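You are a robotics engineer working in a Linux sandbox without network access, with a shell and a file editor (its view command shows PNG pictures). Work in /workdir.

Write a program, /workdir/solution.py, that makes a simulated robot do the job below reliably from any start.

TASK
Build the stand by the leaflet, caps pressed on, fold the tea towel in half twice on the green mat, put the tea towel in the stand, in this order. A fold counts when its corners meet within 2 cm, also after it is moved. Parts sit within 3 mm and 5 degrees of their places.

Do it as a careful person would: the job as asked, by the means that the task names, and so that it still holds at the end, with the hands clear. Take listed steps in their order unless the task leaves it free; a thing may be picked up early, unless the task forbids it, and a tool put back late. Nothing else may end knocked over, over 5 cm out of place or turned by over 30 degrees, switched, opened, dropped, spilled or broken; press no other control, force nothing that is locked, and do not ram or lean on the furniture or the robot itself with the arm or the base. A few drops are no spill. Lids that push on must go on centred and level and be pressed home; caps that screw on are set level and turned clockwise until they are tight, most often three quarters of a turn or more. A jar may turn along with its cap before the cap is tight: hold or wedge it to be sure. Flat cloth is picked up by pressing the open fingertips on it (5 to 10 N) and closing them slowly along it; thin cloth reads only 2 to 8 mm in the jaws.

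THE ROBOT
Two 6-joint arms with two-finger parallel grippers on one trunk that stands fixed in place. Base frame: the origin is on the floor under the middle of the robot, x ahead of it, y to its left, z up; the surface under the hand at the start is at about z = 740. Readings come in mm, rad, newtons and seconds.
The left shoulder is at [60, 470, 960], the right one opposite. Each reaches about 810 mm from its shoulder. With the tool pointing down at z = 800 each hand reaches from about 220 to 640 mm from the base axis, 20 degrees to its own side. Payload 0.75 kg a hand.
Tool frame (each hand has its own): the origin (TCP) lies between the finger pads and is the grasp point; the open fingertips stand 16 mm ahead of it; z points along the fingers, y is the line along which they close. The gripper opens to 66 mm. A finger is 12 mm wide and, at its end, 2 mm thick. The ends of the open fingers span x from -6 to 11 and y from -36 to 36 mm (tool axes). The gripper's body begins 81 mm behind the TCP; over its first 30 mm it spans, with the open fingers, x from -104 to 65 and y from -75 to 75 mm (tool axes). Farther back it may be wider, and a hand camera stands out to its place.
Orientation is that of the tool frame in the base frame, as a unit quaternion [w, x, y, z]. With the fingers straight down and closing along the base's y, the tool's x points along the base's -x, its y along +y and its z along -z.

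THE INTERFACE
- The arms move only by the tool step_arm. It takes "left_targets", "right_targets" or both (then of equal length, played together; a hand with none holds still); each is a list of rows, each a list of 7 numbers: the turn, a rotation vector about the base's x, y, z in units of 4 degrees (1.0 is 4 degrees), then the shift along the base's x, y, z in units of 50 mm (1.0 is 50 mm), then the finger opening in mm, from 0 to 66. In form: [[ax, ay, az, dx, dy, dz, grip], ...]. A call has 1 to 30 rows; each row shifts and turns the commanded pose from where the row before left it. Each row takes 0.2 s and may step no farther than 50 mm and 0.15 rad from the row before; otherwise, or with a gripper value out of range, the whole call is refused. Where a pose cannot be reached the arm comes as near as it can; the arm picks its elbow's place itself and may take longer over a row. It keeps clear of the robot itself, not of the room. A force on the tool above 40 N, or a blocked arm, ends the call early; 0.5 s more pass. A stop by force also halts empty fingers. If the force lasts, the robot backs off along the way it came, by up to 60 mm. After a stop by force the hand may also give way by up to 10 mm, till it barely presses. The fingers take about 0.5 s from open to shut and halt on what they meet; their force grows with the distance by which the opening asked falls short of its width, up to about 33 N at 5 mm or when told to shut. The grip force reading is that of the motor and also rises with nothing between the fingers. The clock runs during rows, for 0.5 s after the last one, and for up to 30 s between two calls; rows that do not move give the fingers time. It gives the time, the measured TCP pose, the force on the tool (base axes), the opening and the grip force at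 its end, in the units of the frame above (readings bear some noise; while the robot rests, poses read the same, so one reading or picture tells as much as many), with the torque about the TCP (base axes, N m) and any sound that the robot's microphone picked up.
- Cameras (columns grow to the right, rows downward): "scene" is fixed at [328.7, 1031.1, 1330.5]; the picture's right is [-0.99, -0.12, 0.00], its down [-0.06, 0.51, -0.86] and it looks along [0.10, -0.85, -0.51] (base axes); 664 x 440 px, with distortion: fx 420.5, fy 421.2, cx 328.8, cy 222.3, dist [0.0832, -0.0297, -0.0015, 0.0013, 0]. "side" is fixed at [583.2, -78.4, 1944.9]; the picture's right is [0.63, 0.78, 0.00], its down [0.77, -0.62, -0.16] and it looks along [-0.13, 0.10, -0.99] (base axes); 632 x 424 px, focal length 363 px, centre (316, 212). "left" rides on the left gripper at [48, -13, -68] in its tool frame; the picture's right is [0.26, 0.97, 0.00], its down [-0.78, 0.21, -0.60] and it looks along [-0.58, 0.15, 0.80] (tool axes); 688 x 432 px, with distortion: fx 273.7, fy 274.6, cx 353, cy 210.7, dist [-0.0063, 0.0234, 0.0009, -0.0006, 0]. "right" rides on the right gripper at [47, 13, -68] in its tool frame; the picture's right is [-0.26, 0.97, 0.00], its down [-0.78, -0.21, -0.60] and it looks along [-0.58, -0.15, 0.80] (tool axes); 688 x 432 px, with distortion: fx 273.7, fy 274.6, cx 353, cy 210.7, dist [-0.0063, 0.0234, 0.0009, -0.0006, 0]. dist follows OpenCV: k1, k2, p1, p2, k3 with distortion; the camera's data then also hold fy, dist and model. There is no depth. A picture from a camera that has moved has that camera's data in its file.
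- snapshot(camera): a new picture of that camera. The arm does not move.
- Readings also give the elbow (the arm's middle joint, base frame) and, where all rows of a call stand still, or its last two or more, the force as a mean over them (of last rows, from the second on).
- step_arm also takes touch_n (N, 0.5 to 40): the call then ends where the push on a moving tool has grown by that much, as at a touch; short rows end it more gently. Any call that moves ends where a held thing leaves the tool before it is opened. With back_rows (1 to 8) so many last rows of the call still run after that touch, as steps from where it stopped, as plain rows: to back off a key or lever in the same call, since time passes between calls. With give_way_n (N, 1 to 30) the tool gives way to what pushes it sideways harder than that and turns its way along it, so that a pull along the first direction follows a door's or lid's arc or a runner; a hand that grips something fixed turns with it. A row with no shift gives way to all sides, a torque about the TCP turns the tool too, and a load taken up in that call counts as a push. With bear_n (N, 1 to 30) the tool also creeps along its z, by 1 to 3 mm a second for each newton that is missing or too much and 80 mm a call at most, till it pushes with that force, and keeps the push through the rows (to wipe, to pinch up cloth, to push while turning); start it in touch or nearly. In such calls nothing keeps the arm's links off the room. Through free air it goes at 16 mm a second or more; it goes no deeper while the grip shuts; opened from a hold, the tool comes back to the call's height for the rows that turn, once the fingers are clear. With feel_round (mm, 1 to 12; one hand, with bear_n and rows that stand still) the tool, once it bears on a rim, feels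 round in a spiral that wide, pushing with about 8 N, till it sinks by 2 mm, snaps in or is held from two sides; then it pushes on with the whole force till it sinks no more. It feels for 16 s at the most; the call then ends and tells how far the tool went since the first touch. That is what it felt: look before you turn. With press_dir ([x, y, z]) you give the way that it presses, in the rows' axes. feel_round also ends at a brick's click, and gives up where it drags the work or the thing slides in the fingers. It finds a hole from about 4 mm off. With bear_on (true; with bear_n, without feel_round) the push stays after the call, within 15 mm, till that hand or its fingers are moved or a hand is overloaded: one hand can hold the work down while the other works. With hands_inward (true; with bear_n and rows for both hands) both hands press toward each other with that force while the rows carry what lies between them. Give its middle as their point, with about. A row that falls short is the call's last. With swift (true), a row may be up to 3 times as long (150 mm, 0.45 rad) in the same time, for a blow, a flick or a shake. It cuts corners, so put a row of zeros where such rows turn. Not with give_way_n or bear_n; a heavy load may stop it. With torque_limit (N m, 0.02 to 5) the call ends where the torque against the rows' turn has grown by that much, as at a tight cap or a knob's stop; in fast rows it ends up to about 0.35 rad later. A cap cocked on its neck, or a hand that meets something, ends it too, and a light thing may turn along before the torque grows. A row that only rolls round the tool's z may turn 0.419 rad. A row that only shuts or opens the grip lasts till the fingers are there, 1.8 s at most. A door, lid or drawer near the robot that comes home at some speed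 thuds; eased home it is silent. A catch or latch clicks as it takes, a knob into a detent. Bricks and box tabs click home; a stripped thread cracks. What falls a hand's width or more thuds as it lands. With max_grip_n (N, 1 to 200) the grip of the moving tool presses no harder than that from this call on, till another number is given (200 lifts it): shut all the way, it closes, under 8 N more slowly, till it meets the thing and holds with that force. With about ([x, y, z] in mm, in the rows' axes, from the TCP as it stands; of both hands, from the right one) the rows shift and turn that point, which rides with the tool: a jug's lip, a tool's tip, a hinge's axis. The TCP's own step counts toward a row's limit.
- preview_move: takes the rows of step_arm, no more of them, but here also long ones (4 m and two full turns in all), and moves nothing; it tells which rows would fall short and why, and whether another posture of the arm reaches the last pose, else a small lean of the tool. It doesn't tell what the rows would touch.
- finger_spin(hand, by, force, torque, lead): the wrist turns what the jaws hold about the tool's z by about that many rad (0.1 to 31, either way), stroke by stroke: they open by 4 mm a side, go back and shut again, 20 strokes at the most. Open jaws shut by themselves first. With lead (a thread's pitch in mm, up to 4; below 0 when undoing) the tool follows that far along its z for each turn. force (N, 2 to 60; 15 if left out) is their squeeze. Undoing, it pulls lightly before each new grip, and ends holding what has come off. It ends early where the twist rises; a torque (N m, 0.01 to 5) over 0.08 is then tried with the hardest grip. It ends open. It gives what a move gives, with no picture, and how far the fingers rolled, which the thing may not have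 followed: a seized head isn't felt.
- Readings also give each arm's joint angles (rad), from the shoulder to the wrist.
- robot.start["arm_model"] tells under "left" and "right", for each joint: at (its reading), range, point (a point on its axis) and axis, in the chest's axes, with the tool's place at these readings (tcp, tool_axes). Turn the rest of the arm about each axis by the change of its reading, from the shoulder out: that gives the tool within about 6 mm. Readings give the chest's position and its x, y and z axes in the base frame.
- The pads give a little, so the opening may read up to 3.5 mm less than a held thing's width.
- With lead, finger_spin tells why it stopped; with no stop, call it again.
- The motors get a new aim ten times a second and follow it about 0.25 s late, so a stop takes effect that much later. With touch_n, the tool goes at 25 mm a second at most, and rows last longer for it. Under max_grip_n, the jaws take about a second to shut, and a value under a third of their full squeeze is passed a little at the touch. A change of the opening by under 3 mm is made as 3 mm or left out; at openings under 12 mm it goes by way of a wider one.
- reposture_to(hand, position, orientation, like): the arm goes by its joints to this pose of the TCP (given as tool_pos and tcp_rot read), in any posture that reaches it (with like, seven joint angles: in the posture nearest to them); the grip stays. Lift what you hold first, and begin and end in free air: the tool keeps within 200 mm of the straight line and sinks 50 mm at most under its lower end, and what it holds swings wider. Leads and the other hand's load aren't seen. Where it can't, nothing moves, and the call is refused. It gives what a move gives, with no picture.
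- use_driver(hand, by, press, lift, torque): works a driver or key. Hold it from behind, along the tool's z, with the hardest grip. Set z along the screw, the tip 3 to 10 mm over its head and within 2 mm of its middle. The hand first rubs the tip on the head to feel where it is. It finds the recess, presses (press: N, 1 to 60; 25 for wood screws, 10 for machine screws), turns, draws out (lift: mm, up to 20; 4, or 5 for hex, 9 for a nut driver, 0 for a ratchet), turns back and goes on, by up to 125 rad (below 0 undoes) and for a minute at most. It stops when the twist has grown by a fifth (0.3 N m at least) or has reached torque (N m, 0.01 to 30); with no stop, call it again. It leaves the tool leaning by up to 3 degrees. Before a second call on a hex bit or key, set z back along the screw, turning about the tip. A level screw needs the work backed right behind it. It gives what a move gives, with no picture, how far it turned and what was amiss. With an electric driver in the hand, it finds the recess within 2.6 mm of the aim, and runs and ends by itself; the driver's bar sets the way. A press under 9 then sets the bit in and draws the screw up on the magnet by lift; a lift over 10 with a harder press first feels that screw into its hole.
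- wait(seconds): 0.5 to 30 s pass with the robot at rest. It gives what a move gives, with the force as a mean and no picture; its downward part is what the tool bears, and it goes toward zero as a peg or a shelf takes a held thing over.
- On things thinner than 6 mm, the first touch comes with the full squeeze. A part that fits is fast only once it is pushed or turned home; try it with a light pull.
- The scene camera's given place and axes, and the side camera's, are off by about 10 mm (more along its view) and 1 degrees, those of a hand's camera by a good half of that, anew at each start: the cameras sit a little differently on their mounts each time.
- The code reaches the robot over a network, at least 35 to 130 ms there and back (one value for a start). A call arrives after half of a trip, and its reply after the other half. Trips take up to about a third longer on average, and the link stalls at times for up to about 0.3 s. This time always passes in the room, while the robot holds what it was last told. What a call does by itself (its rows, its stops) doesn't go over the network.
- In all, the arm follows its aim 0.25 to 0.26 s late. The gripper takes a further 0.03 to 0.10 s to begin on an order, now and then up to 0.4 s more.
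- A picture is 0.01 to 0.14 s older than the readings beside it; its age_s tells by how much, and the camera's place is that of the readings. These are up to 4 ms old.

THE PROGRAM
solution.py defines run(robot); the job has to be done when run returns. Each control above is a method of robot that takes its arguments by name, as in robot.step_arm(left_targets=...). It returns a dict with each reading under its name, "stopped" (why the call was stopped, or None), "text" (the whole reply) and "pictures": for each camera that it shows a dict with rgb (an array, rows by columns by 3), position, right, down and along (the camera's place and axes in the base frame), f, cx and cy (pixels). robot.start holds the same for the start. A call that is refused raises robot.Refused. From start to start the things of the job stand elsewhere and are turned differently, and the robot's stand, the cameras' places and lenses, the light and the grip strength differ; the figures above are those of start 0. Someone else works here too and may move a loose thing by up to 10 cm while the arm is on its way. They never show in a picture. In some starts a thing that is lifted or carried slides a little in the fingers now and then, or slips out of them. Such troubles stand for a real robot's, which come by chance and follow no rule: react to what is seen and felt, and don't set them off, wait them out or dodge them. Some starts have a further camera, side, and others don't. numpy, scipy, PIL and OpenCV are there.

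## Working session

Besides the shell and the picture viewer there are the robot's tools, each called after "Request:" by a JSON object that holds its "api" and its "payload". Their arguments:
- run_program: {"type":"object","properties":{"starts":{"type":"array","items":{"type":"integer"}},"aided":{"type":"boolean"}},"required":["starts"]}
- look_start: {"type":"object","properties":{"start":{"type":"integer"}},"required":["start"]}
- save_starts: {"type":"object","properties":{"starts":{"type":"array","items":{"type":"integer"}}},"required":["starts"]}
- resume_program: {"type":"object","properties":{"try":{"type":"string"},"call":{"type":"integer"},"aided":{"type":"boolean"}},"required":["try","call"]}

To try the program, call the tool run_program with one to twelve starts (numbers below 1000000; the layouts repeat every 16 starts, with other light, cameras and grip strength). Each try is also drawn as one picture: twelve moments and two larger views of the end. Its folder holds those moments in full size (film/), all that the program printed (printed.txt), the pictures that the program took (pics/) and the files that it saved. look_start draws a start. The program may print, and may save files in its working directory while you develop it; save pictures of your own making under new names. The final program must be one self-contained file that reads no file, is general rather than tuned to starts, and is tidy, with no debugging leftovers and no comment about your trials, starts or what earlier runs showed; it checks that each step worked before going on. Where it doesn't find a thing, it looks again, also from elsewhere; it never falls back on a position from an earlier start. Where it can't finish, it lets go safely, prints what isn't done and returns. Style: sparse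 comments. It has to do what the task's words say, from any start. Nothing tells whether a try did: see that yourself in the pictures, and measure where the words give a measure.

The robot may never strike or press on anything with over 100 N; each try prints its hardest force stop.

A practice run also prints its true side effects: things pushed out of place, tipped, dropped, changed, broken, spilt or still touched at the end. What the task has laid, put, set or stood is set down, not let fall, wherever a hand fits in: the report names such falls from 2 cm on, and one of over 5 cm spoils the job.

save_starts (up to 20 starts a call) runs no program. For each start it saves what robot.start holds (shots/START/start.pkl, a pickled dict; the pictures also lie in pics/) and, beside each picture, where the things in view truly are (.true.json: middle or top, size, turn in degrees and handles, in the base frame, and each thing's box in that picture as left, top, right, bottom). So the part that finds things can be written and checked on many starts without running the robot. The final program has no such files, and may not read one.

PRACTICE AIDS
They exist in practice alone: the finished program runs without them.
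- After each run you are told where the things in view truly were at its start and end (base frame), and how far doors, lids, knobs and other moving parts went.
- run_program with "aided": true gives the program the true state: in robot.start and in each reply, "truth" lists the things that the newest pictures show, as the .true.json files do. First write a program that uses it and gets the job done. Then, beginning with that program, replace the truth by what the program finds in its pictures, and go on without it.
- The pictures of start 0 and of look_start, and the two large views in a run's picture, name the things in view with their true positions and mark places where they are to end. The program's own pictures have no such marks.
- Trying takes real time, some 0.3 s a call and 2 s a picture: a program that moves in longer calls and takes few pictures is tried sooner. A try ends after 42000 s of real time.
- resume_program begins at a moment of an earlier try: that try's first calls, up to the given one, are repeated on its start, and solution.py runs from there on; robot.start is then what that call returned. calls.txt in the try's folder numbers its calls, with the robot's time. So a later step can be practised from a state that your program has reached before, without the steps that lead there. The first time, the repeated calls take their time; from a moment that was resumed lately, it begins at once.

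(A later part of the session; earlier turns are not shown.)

```bash
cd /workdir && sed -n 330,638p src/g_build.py
```

```text
        if not any(slat[0] is bar for slat in self.slats):
            shots = self.survey_parts()
            strayed = any(kind is bar and is_stray(pose, merit) for kind, pose, merit in self.slats)
            tipped = self.troubled and not strayed and self.tipped_slat(bar, shots)
            if tipped:
                return self.hand_over(*tipped)
        ranks = {k: (not is_stray(pose, merit), merit < 0.75, pose[1, 3] > 130, norm(pose[:2, 3] - self.left.shoulder[:2]))
                 for k, (kind, pose, merit) in enumerate(self.slats) if kind is bar}
        if not ranks:
            raise Trouble(f'no {bar.name} was found')
        pose = self.slats.pop(min(ranks, key=ranks.get))[1]
        if norm(pose[:2, 3] - self.swap[:2]) < 30:
            return pose
        arm = self.nearer_arm(pose[:3, 3])
        pose = self.measure(arm, bar, pose)
        for _ in range(3):
            if side_lean(arm, pose) < rad(17):
                break
            pose = self.measure(arm, bar, self.bring_near(arm, bar, pose))
        return self.hand_over(arm, bar, pose)

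    def hand_over(self, arm, bar, pose):
        pose = self.lay_on_swap(arm, self.take(arm, bar, pose))
        self.rest(arm)
        return pose

    def take_to_mount(self, bar, guess):
        """The right hand takes a bar; returns its exact pose in the hand and a picture of it there."""
        arm = self.right
        pose = self.measure(arm, bar, guess)
        if pose[:3, 0] @ guess[:3, 0] < 0:
            pose = pose @ HALF_TURN
        held = self.take(arm, bar, pose)
        if bar is not BOARD and holds_on_edge(arm):
            return self.take_to_mount(bar, self.lay_on_swap(arm, held))
        shot = self.shoot(arm)
        pose, support = fit(bar.shape, shot.tool @ held, [shot], np.array([0.01, 1, 0.1, 0.1, 0.1, 0.5]))
        held = inverse(shot.tool) @ pose
        say('HELD', held[:3, 3], float(deg(wrap(bearing(held[:, 0]), np.pi))), deg(held[2, :2]), support)  #dev
        if support < 0.3 and bar is not BOARD:
            raise Trouble(f'a {bar.name} does not lie in the hand as it should')
        return held, shot

    def lift_inward(self, arm):
        """Lifts a part away from the table's edge, so that it stays on the table if it falls."""
        self.move(arm, raised(arm.goal, 15), leaned(arm, shifted(arm.goal, [75, -50, 125]), margin=0.0))

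    def wiggle(self, arm, held, depth, bias):
        """Sinks by depth while the ends of the held bar wander, so that each hole passes over its dowel."""
        start, rows = arm.goal, []
        for k in range(1, 41):
            wrist = frame(-HAND * UP, spin(held[:3, 1] * rad(0.65) * np.sin(np.pi * k / 10))) @ frame(HAND * UP)
            swing = held @ frame(axes=rz(rad(1.3) * np.sin(np.pi * k / 4))) @ inverse(held)
            rows.append(arm.reading_for(raised(start, -depth * k / 40) @ wrist @ swing) + bias)
        arm.goal = raised(start, -depth)
        return self.send({arm: rows})

    def mount(self, bar, spot, held, before):
        """Threads the held bar on its dowels, the taller one first, and lowers it; False if it is still in the hand."""
        arm, ends = self.right, bar.holes * [1, 1, 0]
        tool = self.stand @ spot @ inverse(held)
        if bar is not BOARD and tool[:3, 0] @ toward(handy(arm, tool[:3, 3], heading_of(tool))) > 0:
            spot = spot @ HALF_TURN
        tops = np.where(apply(spot, ends)[:, 0] > 0, WOOD_TOP, RED_TOP)

        def pivot():
            rough, fine = pivot_in_hand(before, self.shoot(arm), bar, held)
            return rough - error if np.isnan(fine) else fine

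        def heights(angle):
            return apply(inverse(self.stand) @ arm.pose @ pivoted(held, angle), ends)[:, 2]

        if bar is not BOARD:
            self.lift_inward(arm)
        self.check_stand(bar, held)
        place = self.stand @ shifted(spot, PECKS[self.misses % len(PECKS)])
        aim = raised(place, tops.max() - spot[2, 3]) @ inverse(held)
        self.travel(arm, raised(aim, 20), height=aim[2, 3] + 20)
        bias = self.home_in(arm, raised(aim, 6), within=0.55)
        rough, fine = pivot_in_hand(before, self.shoot(arm), bar, held)
        seat = raised(arm.goal, (place @ inverse(held) - arm.goal)[2, 3])
        at = (apply(inverse(self.stand) @ arm.pose @ held, ends) - apply(spot, ends))[:, :2].ravel()  #dev
        if abs(rough) > rad(1.8) if np.isnan(fine) else not -1.1 < deg(fine) < 0.6:
            say('SLID')  #dev
            self.move(arm, raised(aim, 30))
            return False
        error = np.nan_to_num(rough - fine)
        angle = rough - error
        for top in np.unique(tops)[::-1]:
            stopped = self.wiggle(arm, held, heights(angle)[tops == top].max() - top + 6, bias)
            if not stopped and heights(angle).min() > top - 4.5 and bar is not LONG:
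                self.press(arm, [6, 10], aim[2, 3] - 4)
            angle = pivot()
            say('PECK', bar.name, self.misses, heights(angle) - tops, float(deg(angle)), at, (apply(inverse(self.stand) @ arm.pose @ held, ends) - apply(spot, ends))[:, :2].ravel(), arm.force)  #dev
            if stopped or arm.force[2] > 12 or (heights(angle) - tops)[tops >= top].max() > -2:
                break
        else:
            self.sink(arm, [raised(seat, -2)], bias, 3.0)
            if heights(angle).mean() > spot[2, 3] + 2:
                self.press(arm, [6, 10], seat[2, 3] + 1)
            say('SEAT', heights(0) - spot[2, 3], arm.force, (inverse(self.stand @ spot) @ arm.pose @ held)[:3, 3])  #dev
            if heights(0).mean() < spot[2, 3] + 5.5:
                self.let_go(arm)
                return True
            angle = pivot()
        self.misses += 1
        level = raised(place, min(heights(angle).max(), tops.max()) - spot[2, 3]) @ inverse(pivoted(held, angle))
        level = level if abs(angle) > rad(4) else arm.goal
        self.move(arm, level, raised(level, aim[2, 3] + 35 - level[2, 3]), speed=60)
        if arm.force[2] > -5.5 or abs(pivot() - angle) < rad(6):
            return False
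        self.move(arm, level, speed=60)
        self.let_go(arm)
        raise Trouble(f'a {bar.name} sticks on its dowels')

    def fetch_and_mount(self, bar, spot):
        self.misses = 0
        if bar is BOARD and self.troubled:
            self.stand_board_up()
        guess = self.board if bar is BOARD else self.pass_slat(bar)
        for _ in range(10):
            held, before = self.take_to_mount(bar, guess)
            if self.mount(bar, spot, held, before):
                return
            if bar is BOARD:
                self.put(self.right, held, self.right.taken @ held, CARRY['right'])
            else:
                guess = self.lay_on_swap(self.right, held)
            self.measure_stand()
        raise Trouble(f'a {bar.name} does not go on its dowels')

    def sits(self, bar, spot, felt):
        """Whether the pictures show the bar at its spot; they have to show it more clearly if it was not felt to seat."""
        shots = self.measure_stand()
        share = share_of(bar.colour, spine(bar, self.stand @ spot), shots)
        _, support = fit(bar.shape, self.stand @ spot, shots, np.array([1, 1, 1, 0.1, 0.1, 0.3]))
        say('BUILT', len(self.built), float(share), float(support), 'call', self.calls, felt)  #dev
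        return support + 0.3 * share > (0.5 if bar is BOARD else 0.58 if felt else 0.89) and (felt or share > 0.5)

    def add(self, count):
        """Puts on the part that the leaflet has after so many others."""
        bar, spot = LEAFLET[count]
        if len(self.built) == count:
            if not (self.troubled and self.sits(bar, spot, felt=False)):
                self.fetch_and_mount(bar, spot)
            self.built.append((bar, spot))
        if not self.sits(bar, spot, felt=True):
            self.built.pop()
            raise Trouble(f'a {bar.name} is not in its place')

    def measure_cap(self, arm, spot, least=0.8):
        """The pose of the cap near spot, and how well it fits."""
        for _ in range(3):
            heading = arm.natural_heading(spot)
            shots = [self.look(arm, spot, heading, 160, 14, 12)]
            found = find_caps(shots, spot[:2] - 130, spot[:2] + 130, spot[2])
            if not found:
                break
            aimed, spot = spot, min(found, key=lambda cap: norm(cap - spot))
            if norm(aimed - spot) < 25:
                shots.append(self.look(arm, spot, heading - arm.side * 0.5, 190, 14, 38))
                pose, overlap = cap_pose(shots, spot)
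                say('CAP', pose[:3, 3], pose[:3, 2], overlap)  #dev
                if overlap > least:
                    return pose, overlap
        raise Trouble('a cap is not where it was')

    def take_cap(self, arm, pose, grip):
        width = self.grasp(arm, grip, 38)
        say('TAKE cap', width, (inverse(arm.pose) @ pose)[:3, 3], deg(np.arcsin(grip[2, :2])))  #dev
        if not 19 < width < 25:
            self.let_go(arm)
            raise Trouble(f'the {arm.name} hand missed a cap')
        held = inverse(arm.pose) @ pose
        held[1, 3] = 0
        return held

    def take_upright_cap(self, arm, pose):
        tips = pose[:3, 3] - 2 * UP
        grip = leaned(arm, tool_pose(tips + TIP * UP, arm.natural_heading(tips)), pose[:3, 3] + 3 * UP, margin=0.01)
        return self.take_cap(arm, frame(pose[:3, 3], rz(heading_of(grip))), grip)

    def put_cap(self, arm, held, tool):
        """Sets the held cap down at the place of tool, with the hand turned that way; it rights itself from a small tilt."""
        axes, heading = (tool @ held)[:3, :3], arm.natural_heading(arm.goal[:3, 3])
        place = frame(tool[:3, 3] - (np.concatenate(CAP) @ axes[2]).min() * UP, axes)
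        nearer = arm.shoulder + min(norm((arm.goal[:3, 3] - arm.shoulder)[:2]), 500) * toward(heading)
        self.put(arm, held, place, CARRY[arm.name] + 5, tool_pose(at_height(nearer, CARRY[arm.name] + 20), heading), wider=24)
        return place[:3, 3]

    def turn_cap(self, arm, pose):
        """Takes a cap that is not upright with the hand leaning one way and sets it down leaning the other."""
        centre, head = pose[:3, 3], pose[:3, 2]
        heading = bearing(head) if head[2] > -0.9 else arm.natural_heading(centre)
        way = np.sign(toward(heading) @ toward(handy(arm, centre, heading)))
        roomy = centre[0] + 140 * np.cos(heading) > 240
        grip = tool_pose(centre, handy(arm, centre, heading), -way * rad(33) * roomy)
        held = self.take_cap(arm, pose, leaned(arm, shifted(grip, -9 * grip[:3, 2]), centre, margin=0.03))
        spot = self.swap + [0, arm.side * 100 * (way < 0), 0]
        return self.put_cap(arm, held, tool_pose(spot, -arm.side * np.pi / 2, way * rad(35)))

    def upright_cap(self, arm, spot):
        for _ in range(7):
            pose, _ = self.measure_cap(arm, spot)
            if pose[2, 2] > 0.9:
                return pose
            spot = self.turn_cap(arm, pose)
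        raise Trouble('a cap does not stand upright')

    def pass_cap(self):
        """Stands a cap where the right hand takes it."""
        if not self.caps:
            self.survey_parts()
        if not self.caps:
            raise Trouble('no cap was found')
        self.caps.sort(key=lambda spot: norm(spot - self.swap))
        spot = self.caps.pop(0)
        arm = self.nearer_arm(spot)
        pose = self.upright_cap(arm, spot)
        spot = pose[:3, 3]
        if norm((spot - self.swap)[:2]) > 35:
            held = self.take_upright_cap(arm, pose)
            pitch = min(np.arccos(np.clip(-held[2, 2], -1, 1)), rad(22))
            spot = self.put_cap(arm, held, tool_pose(self.swap, arm.natural_heading(self.swap), pitch))
        self.rest(arm)
        return spot

    def over_dowel(self, seat, held):
        """The top of that seat's dowel, and the tool's pose in which the held cap stands on it."""
        arm = self.right
        for again in (False, True):
            if again:
                self.measure_stand()
            top = apply(self.stand, at_height(seat, RED_TOP))
            heading = arm.natural_heading(top)
            shot = self.look(arm, top, heading, 125, 14, 10)
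            stub, overlap = match(STUB, frame(top), [shot], [red_near(shot, top - 5 * UP, 12)], [2, 2, 0, 0])
            if overlap > 0.7:
                break
        cap, covers = held_cap(shot, held)
        say('STUB', stub[:3, 3] - top, overlap, 'in hand', (inverse(shot.tool @ held) @ cap)[:3, 3], covers)  #dev
        if overlap < 0.7 or covers < 0.8 or norm((cap - shot.tool @ held)[:2, 3]) > 5:
            raise Trouble('a cap or its dowel is not where it was')
        place = frame(stub[:3, 3] + CAP_HEIGHT / 2 * UP, rz(heading - arm.side * CAMERA_TURN))
        return stub[:3, 3], place @ inverse(cap) @ shot.tool

    def set_cap(self, seat):
        """Fetches a cap and feels it onto its dowel. It is only let go once it has sunk, and not beside the dowel."""
        arm = self.right
        held = self.take_upright_cap(arm, self.upright_cap(arm, self.pass_cap()))
        self.lift_inward(arm)
        for _ in range(3):
            top, aim = self.over_dowel(seat, held)
            self.move(arm, raised(aim, 22))
            bias = self.home_in(arm, raised(aim, 5), within=0.5)
            self.sink(arm, [raised(arm.goal, -4)], bias, 1.0)
            say('   touch', (arm.pose - aim)[:3, 3], arm.force); t = self.clock  #dev
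            self.send({arm: [arm.aim] * 3}, bear_n=8, feel_round=4, press_dir=[0, 0, -1])
            cap, covers = held_cap(self.shoot(arm), held)
            say('CAPSUNK', self.clock - t, (arm.pose - aim)[:3, 3], arm.opening, 'seen', cap[:3, 3] - top, covers, [(t['centre'], t['tilt']) for t in self.truth or [] if 'cap' in t['name'] and norm(t['centre'] - top) < 40])  #dev
            sunk = (arm.pose - aim)[2, 3] < -5 and norm(cap[:2, 3] - top[:2]) < 6 and covers > 0.75
            if sunk or self.snaps > len(self.capped):
                self.let_go(arm, 24)
                self.measure_stand()
                return
            self.move(arm, raised(arm.goal, 40), speed=60)
            self.resync(arm, arm.goal)
        raise Trouble('a cap does not go on its dowel')

    def cap_sits(self, seat):
        """Whether there is a cap on that seat's dowel. A cocked one is squeezed upright, across the way that it was held."""
        arm, place = self.right, apply(self.stand, seat)
        try:
            pose, overlap = self.measure_cap(arm, place, 0.6)
        except Trouble:
            return False
        say('CAPPED', pose[:3, 3] - place, overlap)  #dev
        if norm(pose[:3, 3] - place) > 18:
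            return False
        if overlap < 0.86 and self.snaps == len(self.capped):
            self.grasp(arm, tool_pose(place + TIP * UP, arm.natural_heading(place) + np.pi / 2), 50)
            self.let_go(arm)
        return True

    def press_cap(self, seat):
        arm, head = self.right, apply(self.stand, seat + CAP_HEIGHT / 2 * UP)
        above = tool_pose(head + (TIP + 3) * UP, arm.natural_heading(head))
        self.travel(arm, raised(above, 40), raised(above, 14), opening=0)
        self.settle(arm, within=1.5, tries=3)
        self.follow({arm: [above]}, speed=30)
        self.press(arm, [5, 8, 12, 16, 20, 25, 30] if self.snaps == len(self.capped) else [], 0)
        say('PROUD', apply(inverse(self.stand) @ arm.pose, TIP * UP)[2] - SLATS_TOP - CAP_HEIGHT)  #dev
        self.move(arm, raised(arm.pose, 40), speed=60)
        self.jaws(arm, OPEN)

    def add_cap(self, count):
        """Puts on the cap that comes after so many others. Each snaps once as it goes home."""
        seat = CAP_SEATS[count]
        if len(self.capped) == count:
            if not (self.troubled and self.cap_sits(seat)):
                self.set_cap(seat)
                if not self.cap_sits(seat):
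                    raise Trouble('a cap did not stay on its dowel')
            if self.snaps == count:
                self.press_cap(seat)
            if self.snaps == count:
                raise Trouble('a cap is not home')
            self.capped.append(seat)
        self.measure_stand()
```

```bash
cd /workdir && sed -n 1,330p src/g_build.py
```

```text
# ---------------------------------------------------------------- building the stand

MIDDLE, ROOMY = np.array([[430.0, 0.0, CLOTH], [390.0, -30.0, CLOTH + 2]])
ACROSS = rz(np.pi / 2)
LEAFLET = [(LONG, frame([0, -DOWEL_Y, 0])), (LONG, frame([0, DOWEL_Y, 0])),
           (SHORT, frame([DOWEL_X, 0, 11], ACROSS)), (SHORT, frame([-DOWEL_X, 0, 11], ACROSS)),
           (LONG, frame([0, -DOWEL_Y, 22])), (LONG, frame([0, DOWEL_Y, 22])),
           (SHORT, frame([DOWEL_X, 0, 33], ACROSS)), (SHORT, frame([-DOWEL_X, 0, 33], ACROSS)),
           (BOARD, frame([DOWEL_X, 0, 44], ACROSS))]
CAP_SEATS = np.array([[-DOWEL_X, y, SLATS_TOP + CAP_HEIGHT / 2] for y in (-DOWEL_Y, DOWEL_Y)])
CARRY = {'left': TABLE + 50, 'right': BASE + WOOD_TOP + 22}
LEFT_VIEWS = ((300, 420, 5), (410, 330, 5), (520, 430, 5), (640, 350, 12), (750, 400, 25))
RIGHT_VIEWS = ((330, -430, 5), (500, -380, 5))
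LEFT_SIDE, RIGHT_SIDE, BOTH_SIDES = ((200, 60), (900, 780)), ((180, -780), (820, -100)), ((180, -780), (900, 780))
FLAT_VIEWS, ROUND_VIEWS = ((190, 9, 9), (250, 9, 20), (330, 22, 15)), ((250, 14, 28), (250, 14, 4), (250, 14, -20))
TIPPED_VIEWS = (230, 9, 35), (260, 9, 28), (200, 9, 8), (230, 9, -20)
EDGE_GRIP = np.array([-45.0, -7.0, SIGN_TOP / 2])
PECKS = np.array([[0, 0, 0], [0, 0, 0], [0, 2, 0], [0, -2, 0], [-2, 0, 0], [2, 0, 0]])


def spine(bar, pose):
    return apply(pose, np.linspace(*bar.holes, 40)[2:-2])


def side_lean(arm, pose):
    """How far the hand has to lean across a slat at pose to reach it."""
    grip = leaned(arm, tool_pose(pose[:3, 3] + TIP * UP, bearing(pose[:, 0])), pose[:3, 3], margin=0.03)
    return np.arcsin(abs(grip[2, 1]))


def rake_pose(arm, point, heading):
    return tip_pose(point + 3 * UP, heading, least_pitch(arm, point + 3 * UP, heading, 0.08, 45))


def is_stray(pose, merit):
    return pose[1, 3] < 130 and merit > 0.62


def holds_on_edge(arm):
    return arm.opening < (SLAT_HEIGHT + SLAT_WIDTH) / 2 - 1


class Builder(Hands):
    """Puts the stand together. The left hand passes the parts to the right one by laying them on the mat."""

    def __init__(self, robot):
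        super().__init__(robot)
        self.mat = self.swap = self.stand = self.board = None
        self.slats, self.caps, self.refuted, self.built, self.capped = [], [], [], [], []
        self.troubled, self.misses = False, 0

    def prepare(self):
        shots = []
        for arm in self.arms:
            self.resync(arm, tool_pose(arm.shoulder + [260, 0, 40], 0))
        for arm in self.arms:
            for pose in calibration_poses(arm, MIDDLE):
                self.move(arm, pose)
                shots.append(self.shoot(arm))
            self.rest(arm)
        if calibrate(self.arms, shots, MIDDLE) > 1:
            raise Trouble('the hand cameras could not be calibrated')
        self.mat = find_mat(shots)
        self.swap = np.array([self.mat[0, 3] - 154, 0.3 * self.mat[1, 3], TABLE])

    def survey(self, arm, views):
        return [self.look(arm, np.array([x, y, TRAY]), 0, 370, 10, tilt) for x, y, tilt in views]

    def sweep(self, arm):
        """Pictures of where things that slip out of that hand may land."""
        lanes = [130] if arm is self.left else [-110, self.stand[1, 3] - 60]
        return self.survey(arm, [(x, y, 8) for y in lanes for x in (590, 420, 250)])

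    def loose_slats(self, shots, low, high):
        """The slats in a region, without the built ones and what only looks like a slat along them."""
        def is_built(bar, pose, merit):
            ends = [apply(inverse(self.stand @ spot) @ pose, bar.holes)[:, 1] for kind, spot in self.built if kind is bar]
            return any(np.abs(aside).max() < (6 if merit > 0.65 else 26) and np.ptp(aside) < 12 for aside in ends)

        return [slat for slat in find_slats(shots, low, high) if norm((slat[1] - self.stand)[:2, 3]) > 170 or not is_built(*slat)]

    def survey_parts(self):
        """Finds the loose slats and caps; after a trouble they may lie anywhere."""
        shots, region = self.survey(self.left, LEFT_VIEWS), BOTH_SIDES if self.troubled else LEFT_SIDE
        for arm in self.arms if self.troubled else ():
            shots += self.sweep(arm)
            self.rest(arm)
        self.slats = self.loose_slats(shots, *region)
        fitted = [apply(spot, points) for bar, spot in self.built for points in bar.shape.corners]
        shots = [shot.without(fitted + [seat + points for seat in CAP_SEATS for points in CAP], self.stand) for shot in shots]
        self.caps = find_caps(shots, *region)
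        say('SLATS', *['%s(%d,%d,%d)%.2f' % (bar.name[0], *pose[:3, 3], merit) for bar, pose, merit in self.slats], np.array(self.caps).ravel())  #dev
        return shots

    def tipped_slat(self, bar, shots):
        """A slat of that kind that lies on its edge, as (arm, bar, pose), if too few lie flat and there is one."""
        flat = [slat for slat in self.slats if slat[2] > max(0.7, 0.8 * self.slats[0][2])]
        if sum(part[0] is bar for part in flat + self.built) < 4:
            guesses = distinct(flat + [guess for shot in shots for guess in tipped_guesses(shot, TIPPED[bar])])
            guesses = [pose for kind, pose, _ in guesses if kind.tipped]
            for guess in sorted(guesses, key=lambda pose: sum(lies_along(bar, pose, other, 14) for other in self.refuted))[:5]:
                arm = self.nearer_arm(guess[:3, 3])
                try:
                    return arm, TIPPED[bar], self.measure(arm, TIPPED[bar], guess)
                except Trouble:
                    self.refuted.append(guess)
                    self.rest(arm)
        return None

    def nearer_arm(self, spot):
        return self.left if spot[1] > -20 else self.right

    def survey_stand(self):
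        shots = self.survey(self.right, RIGHT_VIEWS)
        pose, reds = find_stand(shots, self.mat, self.blocks(), *RIGHT_SIDE)
        if reds < 0.3:
            raise Trouble('the base of the stand was not found')
        self.stand = pose
        return shots

    def blocks(self):
        return [np.sort(apply(spot, block), axis=0) for bar, spot in self.built for block in bar.shape.blocks]

    def stand_shape(self):
        """Only the base and its dowels tell the exact pose; the parts on it have play."""
        return stand_shape(screens=self.blocks() + [(seat - 11, seat + 11) for seat in self.capped])

    def measure_stand(self, bar=None, held=None):
        """Brings the stand's pose up to date from two close views."""
        for surveyed in (False, True):
            ahead = bearing(self.stand[:, 0])
            shots = [self.look(self.right, apply(self.stand, spot), ahead + turn, 270, 12, tilt)
                     for spot, turn, tilt in (([-100, 60, 0], -0.2, 16), ([100, -60, 0], 1.5, 18))]
            if bar:
                shots = [shot.without(bar.shape.corners, shot.tool @ held) for shot in shots]
            shape, with_parts = self.stand_shape(), stand_shape(self.blocks())
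            guesses = [search(form, self.stand, shots, np.array([6, 6, 0, 0, 0, 2])) for form in (shape, with_parts)]
            fits = [fit(shape, guess, shots, np.array([3, 3, 1, 0.1, 0.1, 1])) for guess in [self.stand] + guesses]
            pose, support = max(fits, key=lambda option: option[1])
            say('STAND', pose[:3, 3], float(deg(bearing(pose[:, 0]))), support, 'moved', (inverse(self.stand) @ pose)[:3, 3], deg(turn_of(inverse(self.stand) @ pose)))  #dev
            keep('stand', self.calls, pose, len(self.built))  #dev
            if support > (0.45 if surveyed or norm((pose - self.stand)[:2, 3]) < 3 else 0.6):
                self.stand = pose
                return shots
            self.survey_stand()
        raise Trouble('the stand was not found')

    def check_stand(self, bar, held):
        """One more look at the stand, with the hand turned as it is for a long slat."""
        shot = self.look(self.right, apply(self.stand, [-100, 60, 0]), bearing(self.stand[:, 0]) - 0.2, 230, 12, 16)
        shot = shot.without(bar.shape.corners, shot.tool @ held)
        pose, support = fit(self.stand_shape(), self.stand, [shot], np.array([1, 1, 0.1, 0.05, 0.05, 0.3]))
        say('   check', support, (inverse(self.stand) @ pose)[:3, 3])  #dev
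        if support < 0.5 or norm((pose - self.stand)[:2, 3]) > 2:
            self.measure_stand(bar, held)
        elif bar is LONG:
            self.stand = pose

    def measure(self, arm, bar, guess):
        """The pose of the bar that lies nearest to guess."""
        for _ in range(3):
            centre, shots, pose, merit = apply(guess, [0, 0, SLAT_HEIGHT]), [], guess, 0
            for view in TIPPED_VIEWS if bar.tipped else FLAT_VIEWS:
                shots.append(self.look(arm, centre, handy(arm, centre, bearing(guess[:, 1])), *view))
                if bar is BOARD:
                    found = [find_board(shots[-1], guess)]
                elif bar.tipped:
                    found = [find_tipped(shots[-1], bar, guess)]
                else:
                    found = [slat[1:] for slat in self.loose_slats(shots, centre[:2] - 220, centre[:2] + 220) if slat[0] is bar]
                found = [option for option in found if norm(option[0][:2, 3] - centre[:2]) < 130]
                nearest = min(found or [(guess, 0)], key=lambda option: norm(option[0][:2, 3] - centre[:2]))
                pose, merit = nearest if nearest[1] > merit else (pose, merit)
                say('BAR', bar.name, pose[:3, 3], float(deg(bearing(pose[:, 0]))), float(merit), len(found))  #dev
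                if merit > (0.55 if bar is BOARD else 0.7):
                    break
            if merit < 0.45:
                break
            if norm(pose[:2, 3] - centre[:2]) < 20:
                return pose
            guess = pose
        raise Trouble(f'a {bar.name} is not where it was')

    def take(self, arm, bar, pose):
        """Grips a bar in its middle; returns its pose in the hand."""
        tips = apply(pose, [0, 0, SIGN_GRIP if bar is BOARD else 3.5])
        grip = tool_pose(tips + TIP * UP, handy(arm, tips, bearing(pose[:, 0])))
        grip = leaned(arm, grip, tips, margin=0.03)
        grip = raised(grip, 6 * np.abs(grip[2, :2]).sum())
        width = self.grasp(arm, grip, 22 + 40 * abs(pose[2, 1]) if bar is BOARD else 38 if bar.tipped else 32)
        say('TAKE', arm.name, bar.name, width, (inverse(arm.pose) @ pose)[:3, 3], deg(np.arcsin(grip[2, :2])))  #dev
        if not (4.5 < width < 9.5 if bar is BOARD else 7.5 < width < 19.5):
            self.let_go(arm)
            raise Trouble(f'the {arm.name} hand missed a {bar.name}')
        return squared(inverse(arm.pose) @ pose)

    def put(self, arm, held, pose, height, *by_way_of, wider=14.0):
        """Sets the held thing down at pose, carrying it at the given height."""
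        tool = pose @ inverse(held)
        self.travel(arm, *by_way_of, raised(tool, height - pose[2, 3]), raised(tool, 20), height=height + (tool - pose)[2, 3])
        self.lower(arm, tool)
        self.let_go(arm, wider)

    def lay_on_swap(self, arm, held):
        """A tipped slat is set down where the hand has room to lean, so far that it settles on its face."""
        pose = frame(ROOMY if holds_on_edge(arm) else self.swap, rz(np.sign(held[0, 0]) * arm.side * np.pi / 2))
        place = frame(ROOMY + [12, 0, 7], ry(-rad(46)) @ pose[:3, :3]) if holds_on_edge(arm) else pose
        x, y, _ = arm.goal[:3, 3]
        clear_of_leaflet = frame([min(x, self.mat[0, 3] + 20), y, CARRY[arm.name] + held[2, 3]], arm.goal[:3, :3])
        self.put(arm, held, place, CARRY[arm.name], *[clear_of_leaflet] * (arm is self.left))
        return pose

    def park_board(self, lift):
        """Eases the price board up by lift and takes it out between the dowels to a bare spot of the table."""
        arm, shots = self.right, self.survey_stand()
        pose = self.measure(arm, BOARD, self.stand @ frame(axes=ACROSS) if self.board is None else self.board)
        footprint = [[x, y, 0] for x in range(-120, 121, 10) for y in (-20, 0, 20)]
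        spots = [raised(self.stand @ frame([x, y, 0]), TABLE - BASE) for x, y in ((0, -190), (40, -190), (80, -190), (0, -170))]
        spot = max(spots, key=lambda spot: min(share_of(WOOD, apply(spot, footprint), shots), 0.95))
        held = self.take(arm, BOARD, pose)
        spot = spot if held[0, 0] < 0 else spot @ HALF_TURN
        between = np.abs(apply(inverse(self.stand) @ pose, BOARD.holes)[:, 0]).max() < 70
        height = BASE + 12 if between else CARRY[arm.name]
        gate = at_height(spots[0][:3, 3], height + held[2, 3])
        try:
            self.move(arm, raised(arm.goal, lift), speed=8)
            self.put(arm, held, spot, height, *(frame(gate, tool[:3, :3]) for tool in (arm.goal, spot @ inverse(held))))
        finally:
            self.board = frame(self.ground(arm.goal[:3, 3]), rz(bearing((arm.goal @ held)[:, 0])))
        self.measure_stand()

    def ground(self, point):
        """The point of the base or the table under a point."""
        return at_height(point, BASE if (np.abs(apply(inverse(self.stand), point)[:2]) < [143, 113]).all() else TABLE)

    def locate_board(self):
        """The pose of the price board, wherever and however it lies; its y points up rather than down."""
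        arm = self.right
        for strip in black_strips(self.sweep(arm), self.stand)[:3]:
            for _ in range(3):
                middle = strip[:3, 3]
                shots = [self.look(arm, middle, handy(arm, middle, bearing(strip[:, 1])), *view) for view in ROUND_VIEWS]
                pose, merit = board_pose(shots, self.stand, strip)
                strip = frame(apply(pose, SIGN_TOP / 2 * UP), rz(bearing(pose[:, 0])))
                say('BOARD', strip[:3, 3], float(deg(bearing(pose[:, 0]))), pose[2, :3], merit, [t for t in self.truth or [] if 'price' in t['name']])  #dev
                if merit < 0.45 or not TABLE - 5 < strip[2, 3] < BASE + 90:
                    break
                if norm((strip[:3, 3] - middle)[:2]) < 20:
                    return pose if pose[2, 1] > 0 else pose @ HALF_TURN
        raise Trouble('the price board was not found')

    def stand_board_up(self):
        """Finds the price board after a trouble and sees to it that it stands on a level spot."""
        arm = self.right
        for _ in range(3):
            pose = self.locate_board()
            if pose[2, 2] > 0.98 and abs(pose[2, 0]) < 0.04 and pose[2, 3] < BASE + 20:
                self.board = frame(self.ground(pose[:3, 3]), rz(bearing(pose[:, 0])))
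                return
            if pose[2, 2] > 0.7:
                held = self.take(arm, BOARD, pose)
                self.board = frame(self.swap, rz(-np.sign(held[0, 0]) * np.pi / 2))
                self.put(arm, held, self.board, CARRY['right'] + 25)
                return
            pose = frame(apply(pose, SIGN_TOP / 2 * UP), axes_along(pose[:3, 0]) @ rx(np.pi / 2)) @ frame(-SIGN_TOP / 2 * UP)
            foot, top = (self.walled(apply(pose, [[-45, 0, z] for z in lane])) for lane in ((-5, -20), (58, 73)))
            if foot == top or apply(pose, EDGE_GRIP)[2] > BASE + SLATS_TOP - 2:
                break
            self.shove(arm, apply(pose, [0, 3, 20]), (foot - top) * 35 * pose[:3, 2])
        self.turn_board(pose)

    def walled(self, points):
        """1 if one of the points lies over a wall of the stand, else 0."""
        outside = (np.abs(apply(inverse(self.stand), points)[:, :2]) - [DOWEL_X, DOWEL_Y]).max(1)
        return int(np.abs(outside).min() < 14)

    def turn_board(self, pose):
        """The right hand holds the fallen price board up by its edges for the left one to take by its faces."""
        left, right = self.arms
        tips = apply(pose, EDGE_GRIP)
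        tips[2] = max(tips[2], self.ground(tips)[2] + 1.5)
        if not 47 < self.grasp(right, leaned(right, tip_pose(tips, handy(right, tips, bearing(pose[:, 0]))), tips), OPEN) < 56:
            self.let_go(right)
            raise Trouble('the right hand missed the fallen price board')
        aloft = frame(ROOMY + 160 * UP, rz(np.pi - 0.4) @ rx(np.pi / 4)) @ frame([0, SLAT_WIDTH / 2, -SLAT_HEIGHT / 2])
        grip = tip_pose(SIGN_GRIP * UP, np.pi)
        tool = aloft @ grip
        self.travel(right, aloft @ inverse(pose) @ right.pose)
        self.travel(left, shifted(tool, -90 * tool[:3, 2]), opening=40)
        self.move(left, tool, speed=50)
        self.settle(left, right, within=1.5)
        self.shoot(left); peek(self, 'handover')  #dev
        if not 4.5 < self.jaws(left, 0) < 11:
            self.let_go(left, OPEN)
            raise Trouble('the left hand missed the price board')
        say('HANDOVER', left.opening, right.opening, left.force, right.force)  #dev
        self.let_go(right)
        self.rest(right)
        self.board = frame(self.swap, ACROSS)
        self.put(left, inverse(grip), self.board, CARRY['left'])
        self.rest(left)
        self.board = self.measure(right, BOARD, self.board)

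    def bring_near(self, arm, bar, pose):
        """Rakes a slat toward the robot with the shut fingers until it can be gripped, as far as the table is bare."""
        centre, heading = pose[:3, 3], arm.natural_heading(pose[:3, 3])
        ahead = toward(heading + wrap(bearing(pose[:, 1]) - heading, np.pi))
        shot, by = self.look(arm, centre - 125 * ahead, heading, 260, 4, 4), -20 * ahead
        while norm(by) < 120 and side_lean(arm, shifted(pose, by)) > rad(11):
            lane = apply(shifted(pose, by - 24 * ahead - SLAT_HEIGHT * UP), np.linspace(*bar.holes * [1.1, 1, 1], 40))
            if share_of(WOOD, lane, [shot]) < 0.93:
                break
            by -= 5 * ahead
        gaps = [gap for gap in range(17, 30) if arm.margin(rake_pose(arm, centre + gap * ahead, heading)) > -0.035]
        behind = max(gaps, default=16)
        hook = [rake_pose(arm, point, heading) for point in np.linspace(centre + behind * ahead, centre + 18 * ahead + by, 4)]
        self.travel(arm, raised(hook[0], 45), raised(hook[0], 18), opening=0)
        self.settle(arm, within=2)
        self.move_together({arm: hook[:1]}, speed=30, push={arm: -2 * UP})
        say('DRAG', centre, by, apply(arm.pose, TIP * UP) - apply(arm.goal, TIP * UP), arm.force); self.shoot(arm)  #dev
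        self.move_together({arm: hook[1:]}, speed=40, push={arm: -2 * UP})
        self.move(arm, raised(shifted(hook[-1], 6 * ahead), 50), speed=100)
        self.jaws(arm, OPEN)
        return shifted(pose, by)

    def pass_slat(self, bar):
        """Lays a slat of that kind where the right hand takes it: a tipped or stray one first, else the nearest."""
        if not any(slat[0] is bar for slat in self.slats):
```

```bash
cd /workdir && python3 dev/build.py dev/devtools.py dev/e64.py && cat dev/e64.py && rm -rf dev/src_165 && cp -r src dev/src_165; df -h /workdir | tail -1
```

```text
def topple(self, way):
    arm = self.right
    pose = self.measure(arm, BOARD, self.board)
    held = self.take(arm, BOARD, pose)
    self.put(arm, held, frame(pose[:3, 3] + 6 * UP, spin(self.stand[:3, 0] * rad(35 * way)) @ pose[:3, :3]), TABLE + 30, wider=40)
    self.rest(arm)
def run(robot):
    try:
        job = Job(robot)
        steps = job.steps()
        way = {}.get(start_number())
        if way:
            def again():
                job.troubled = True
                steps[11][1]()
            job.work(steps[:11] + [('topple', lambda: topple(job, way)), (steps[11][0], again)])
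            job.work(steps[12:] + [('final', lambda: (peek(job, 'final'), None)[1])])
        else:
            job.work(steps + [('final', lambda: (peek(job, 'final'), None)[1])])
        say('END', job.calls, job.clock)
    except Exception:
        say(traceback.format_exc())
/dev/vda        252G   20G   62G  25% /
```

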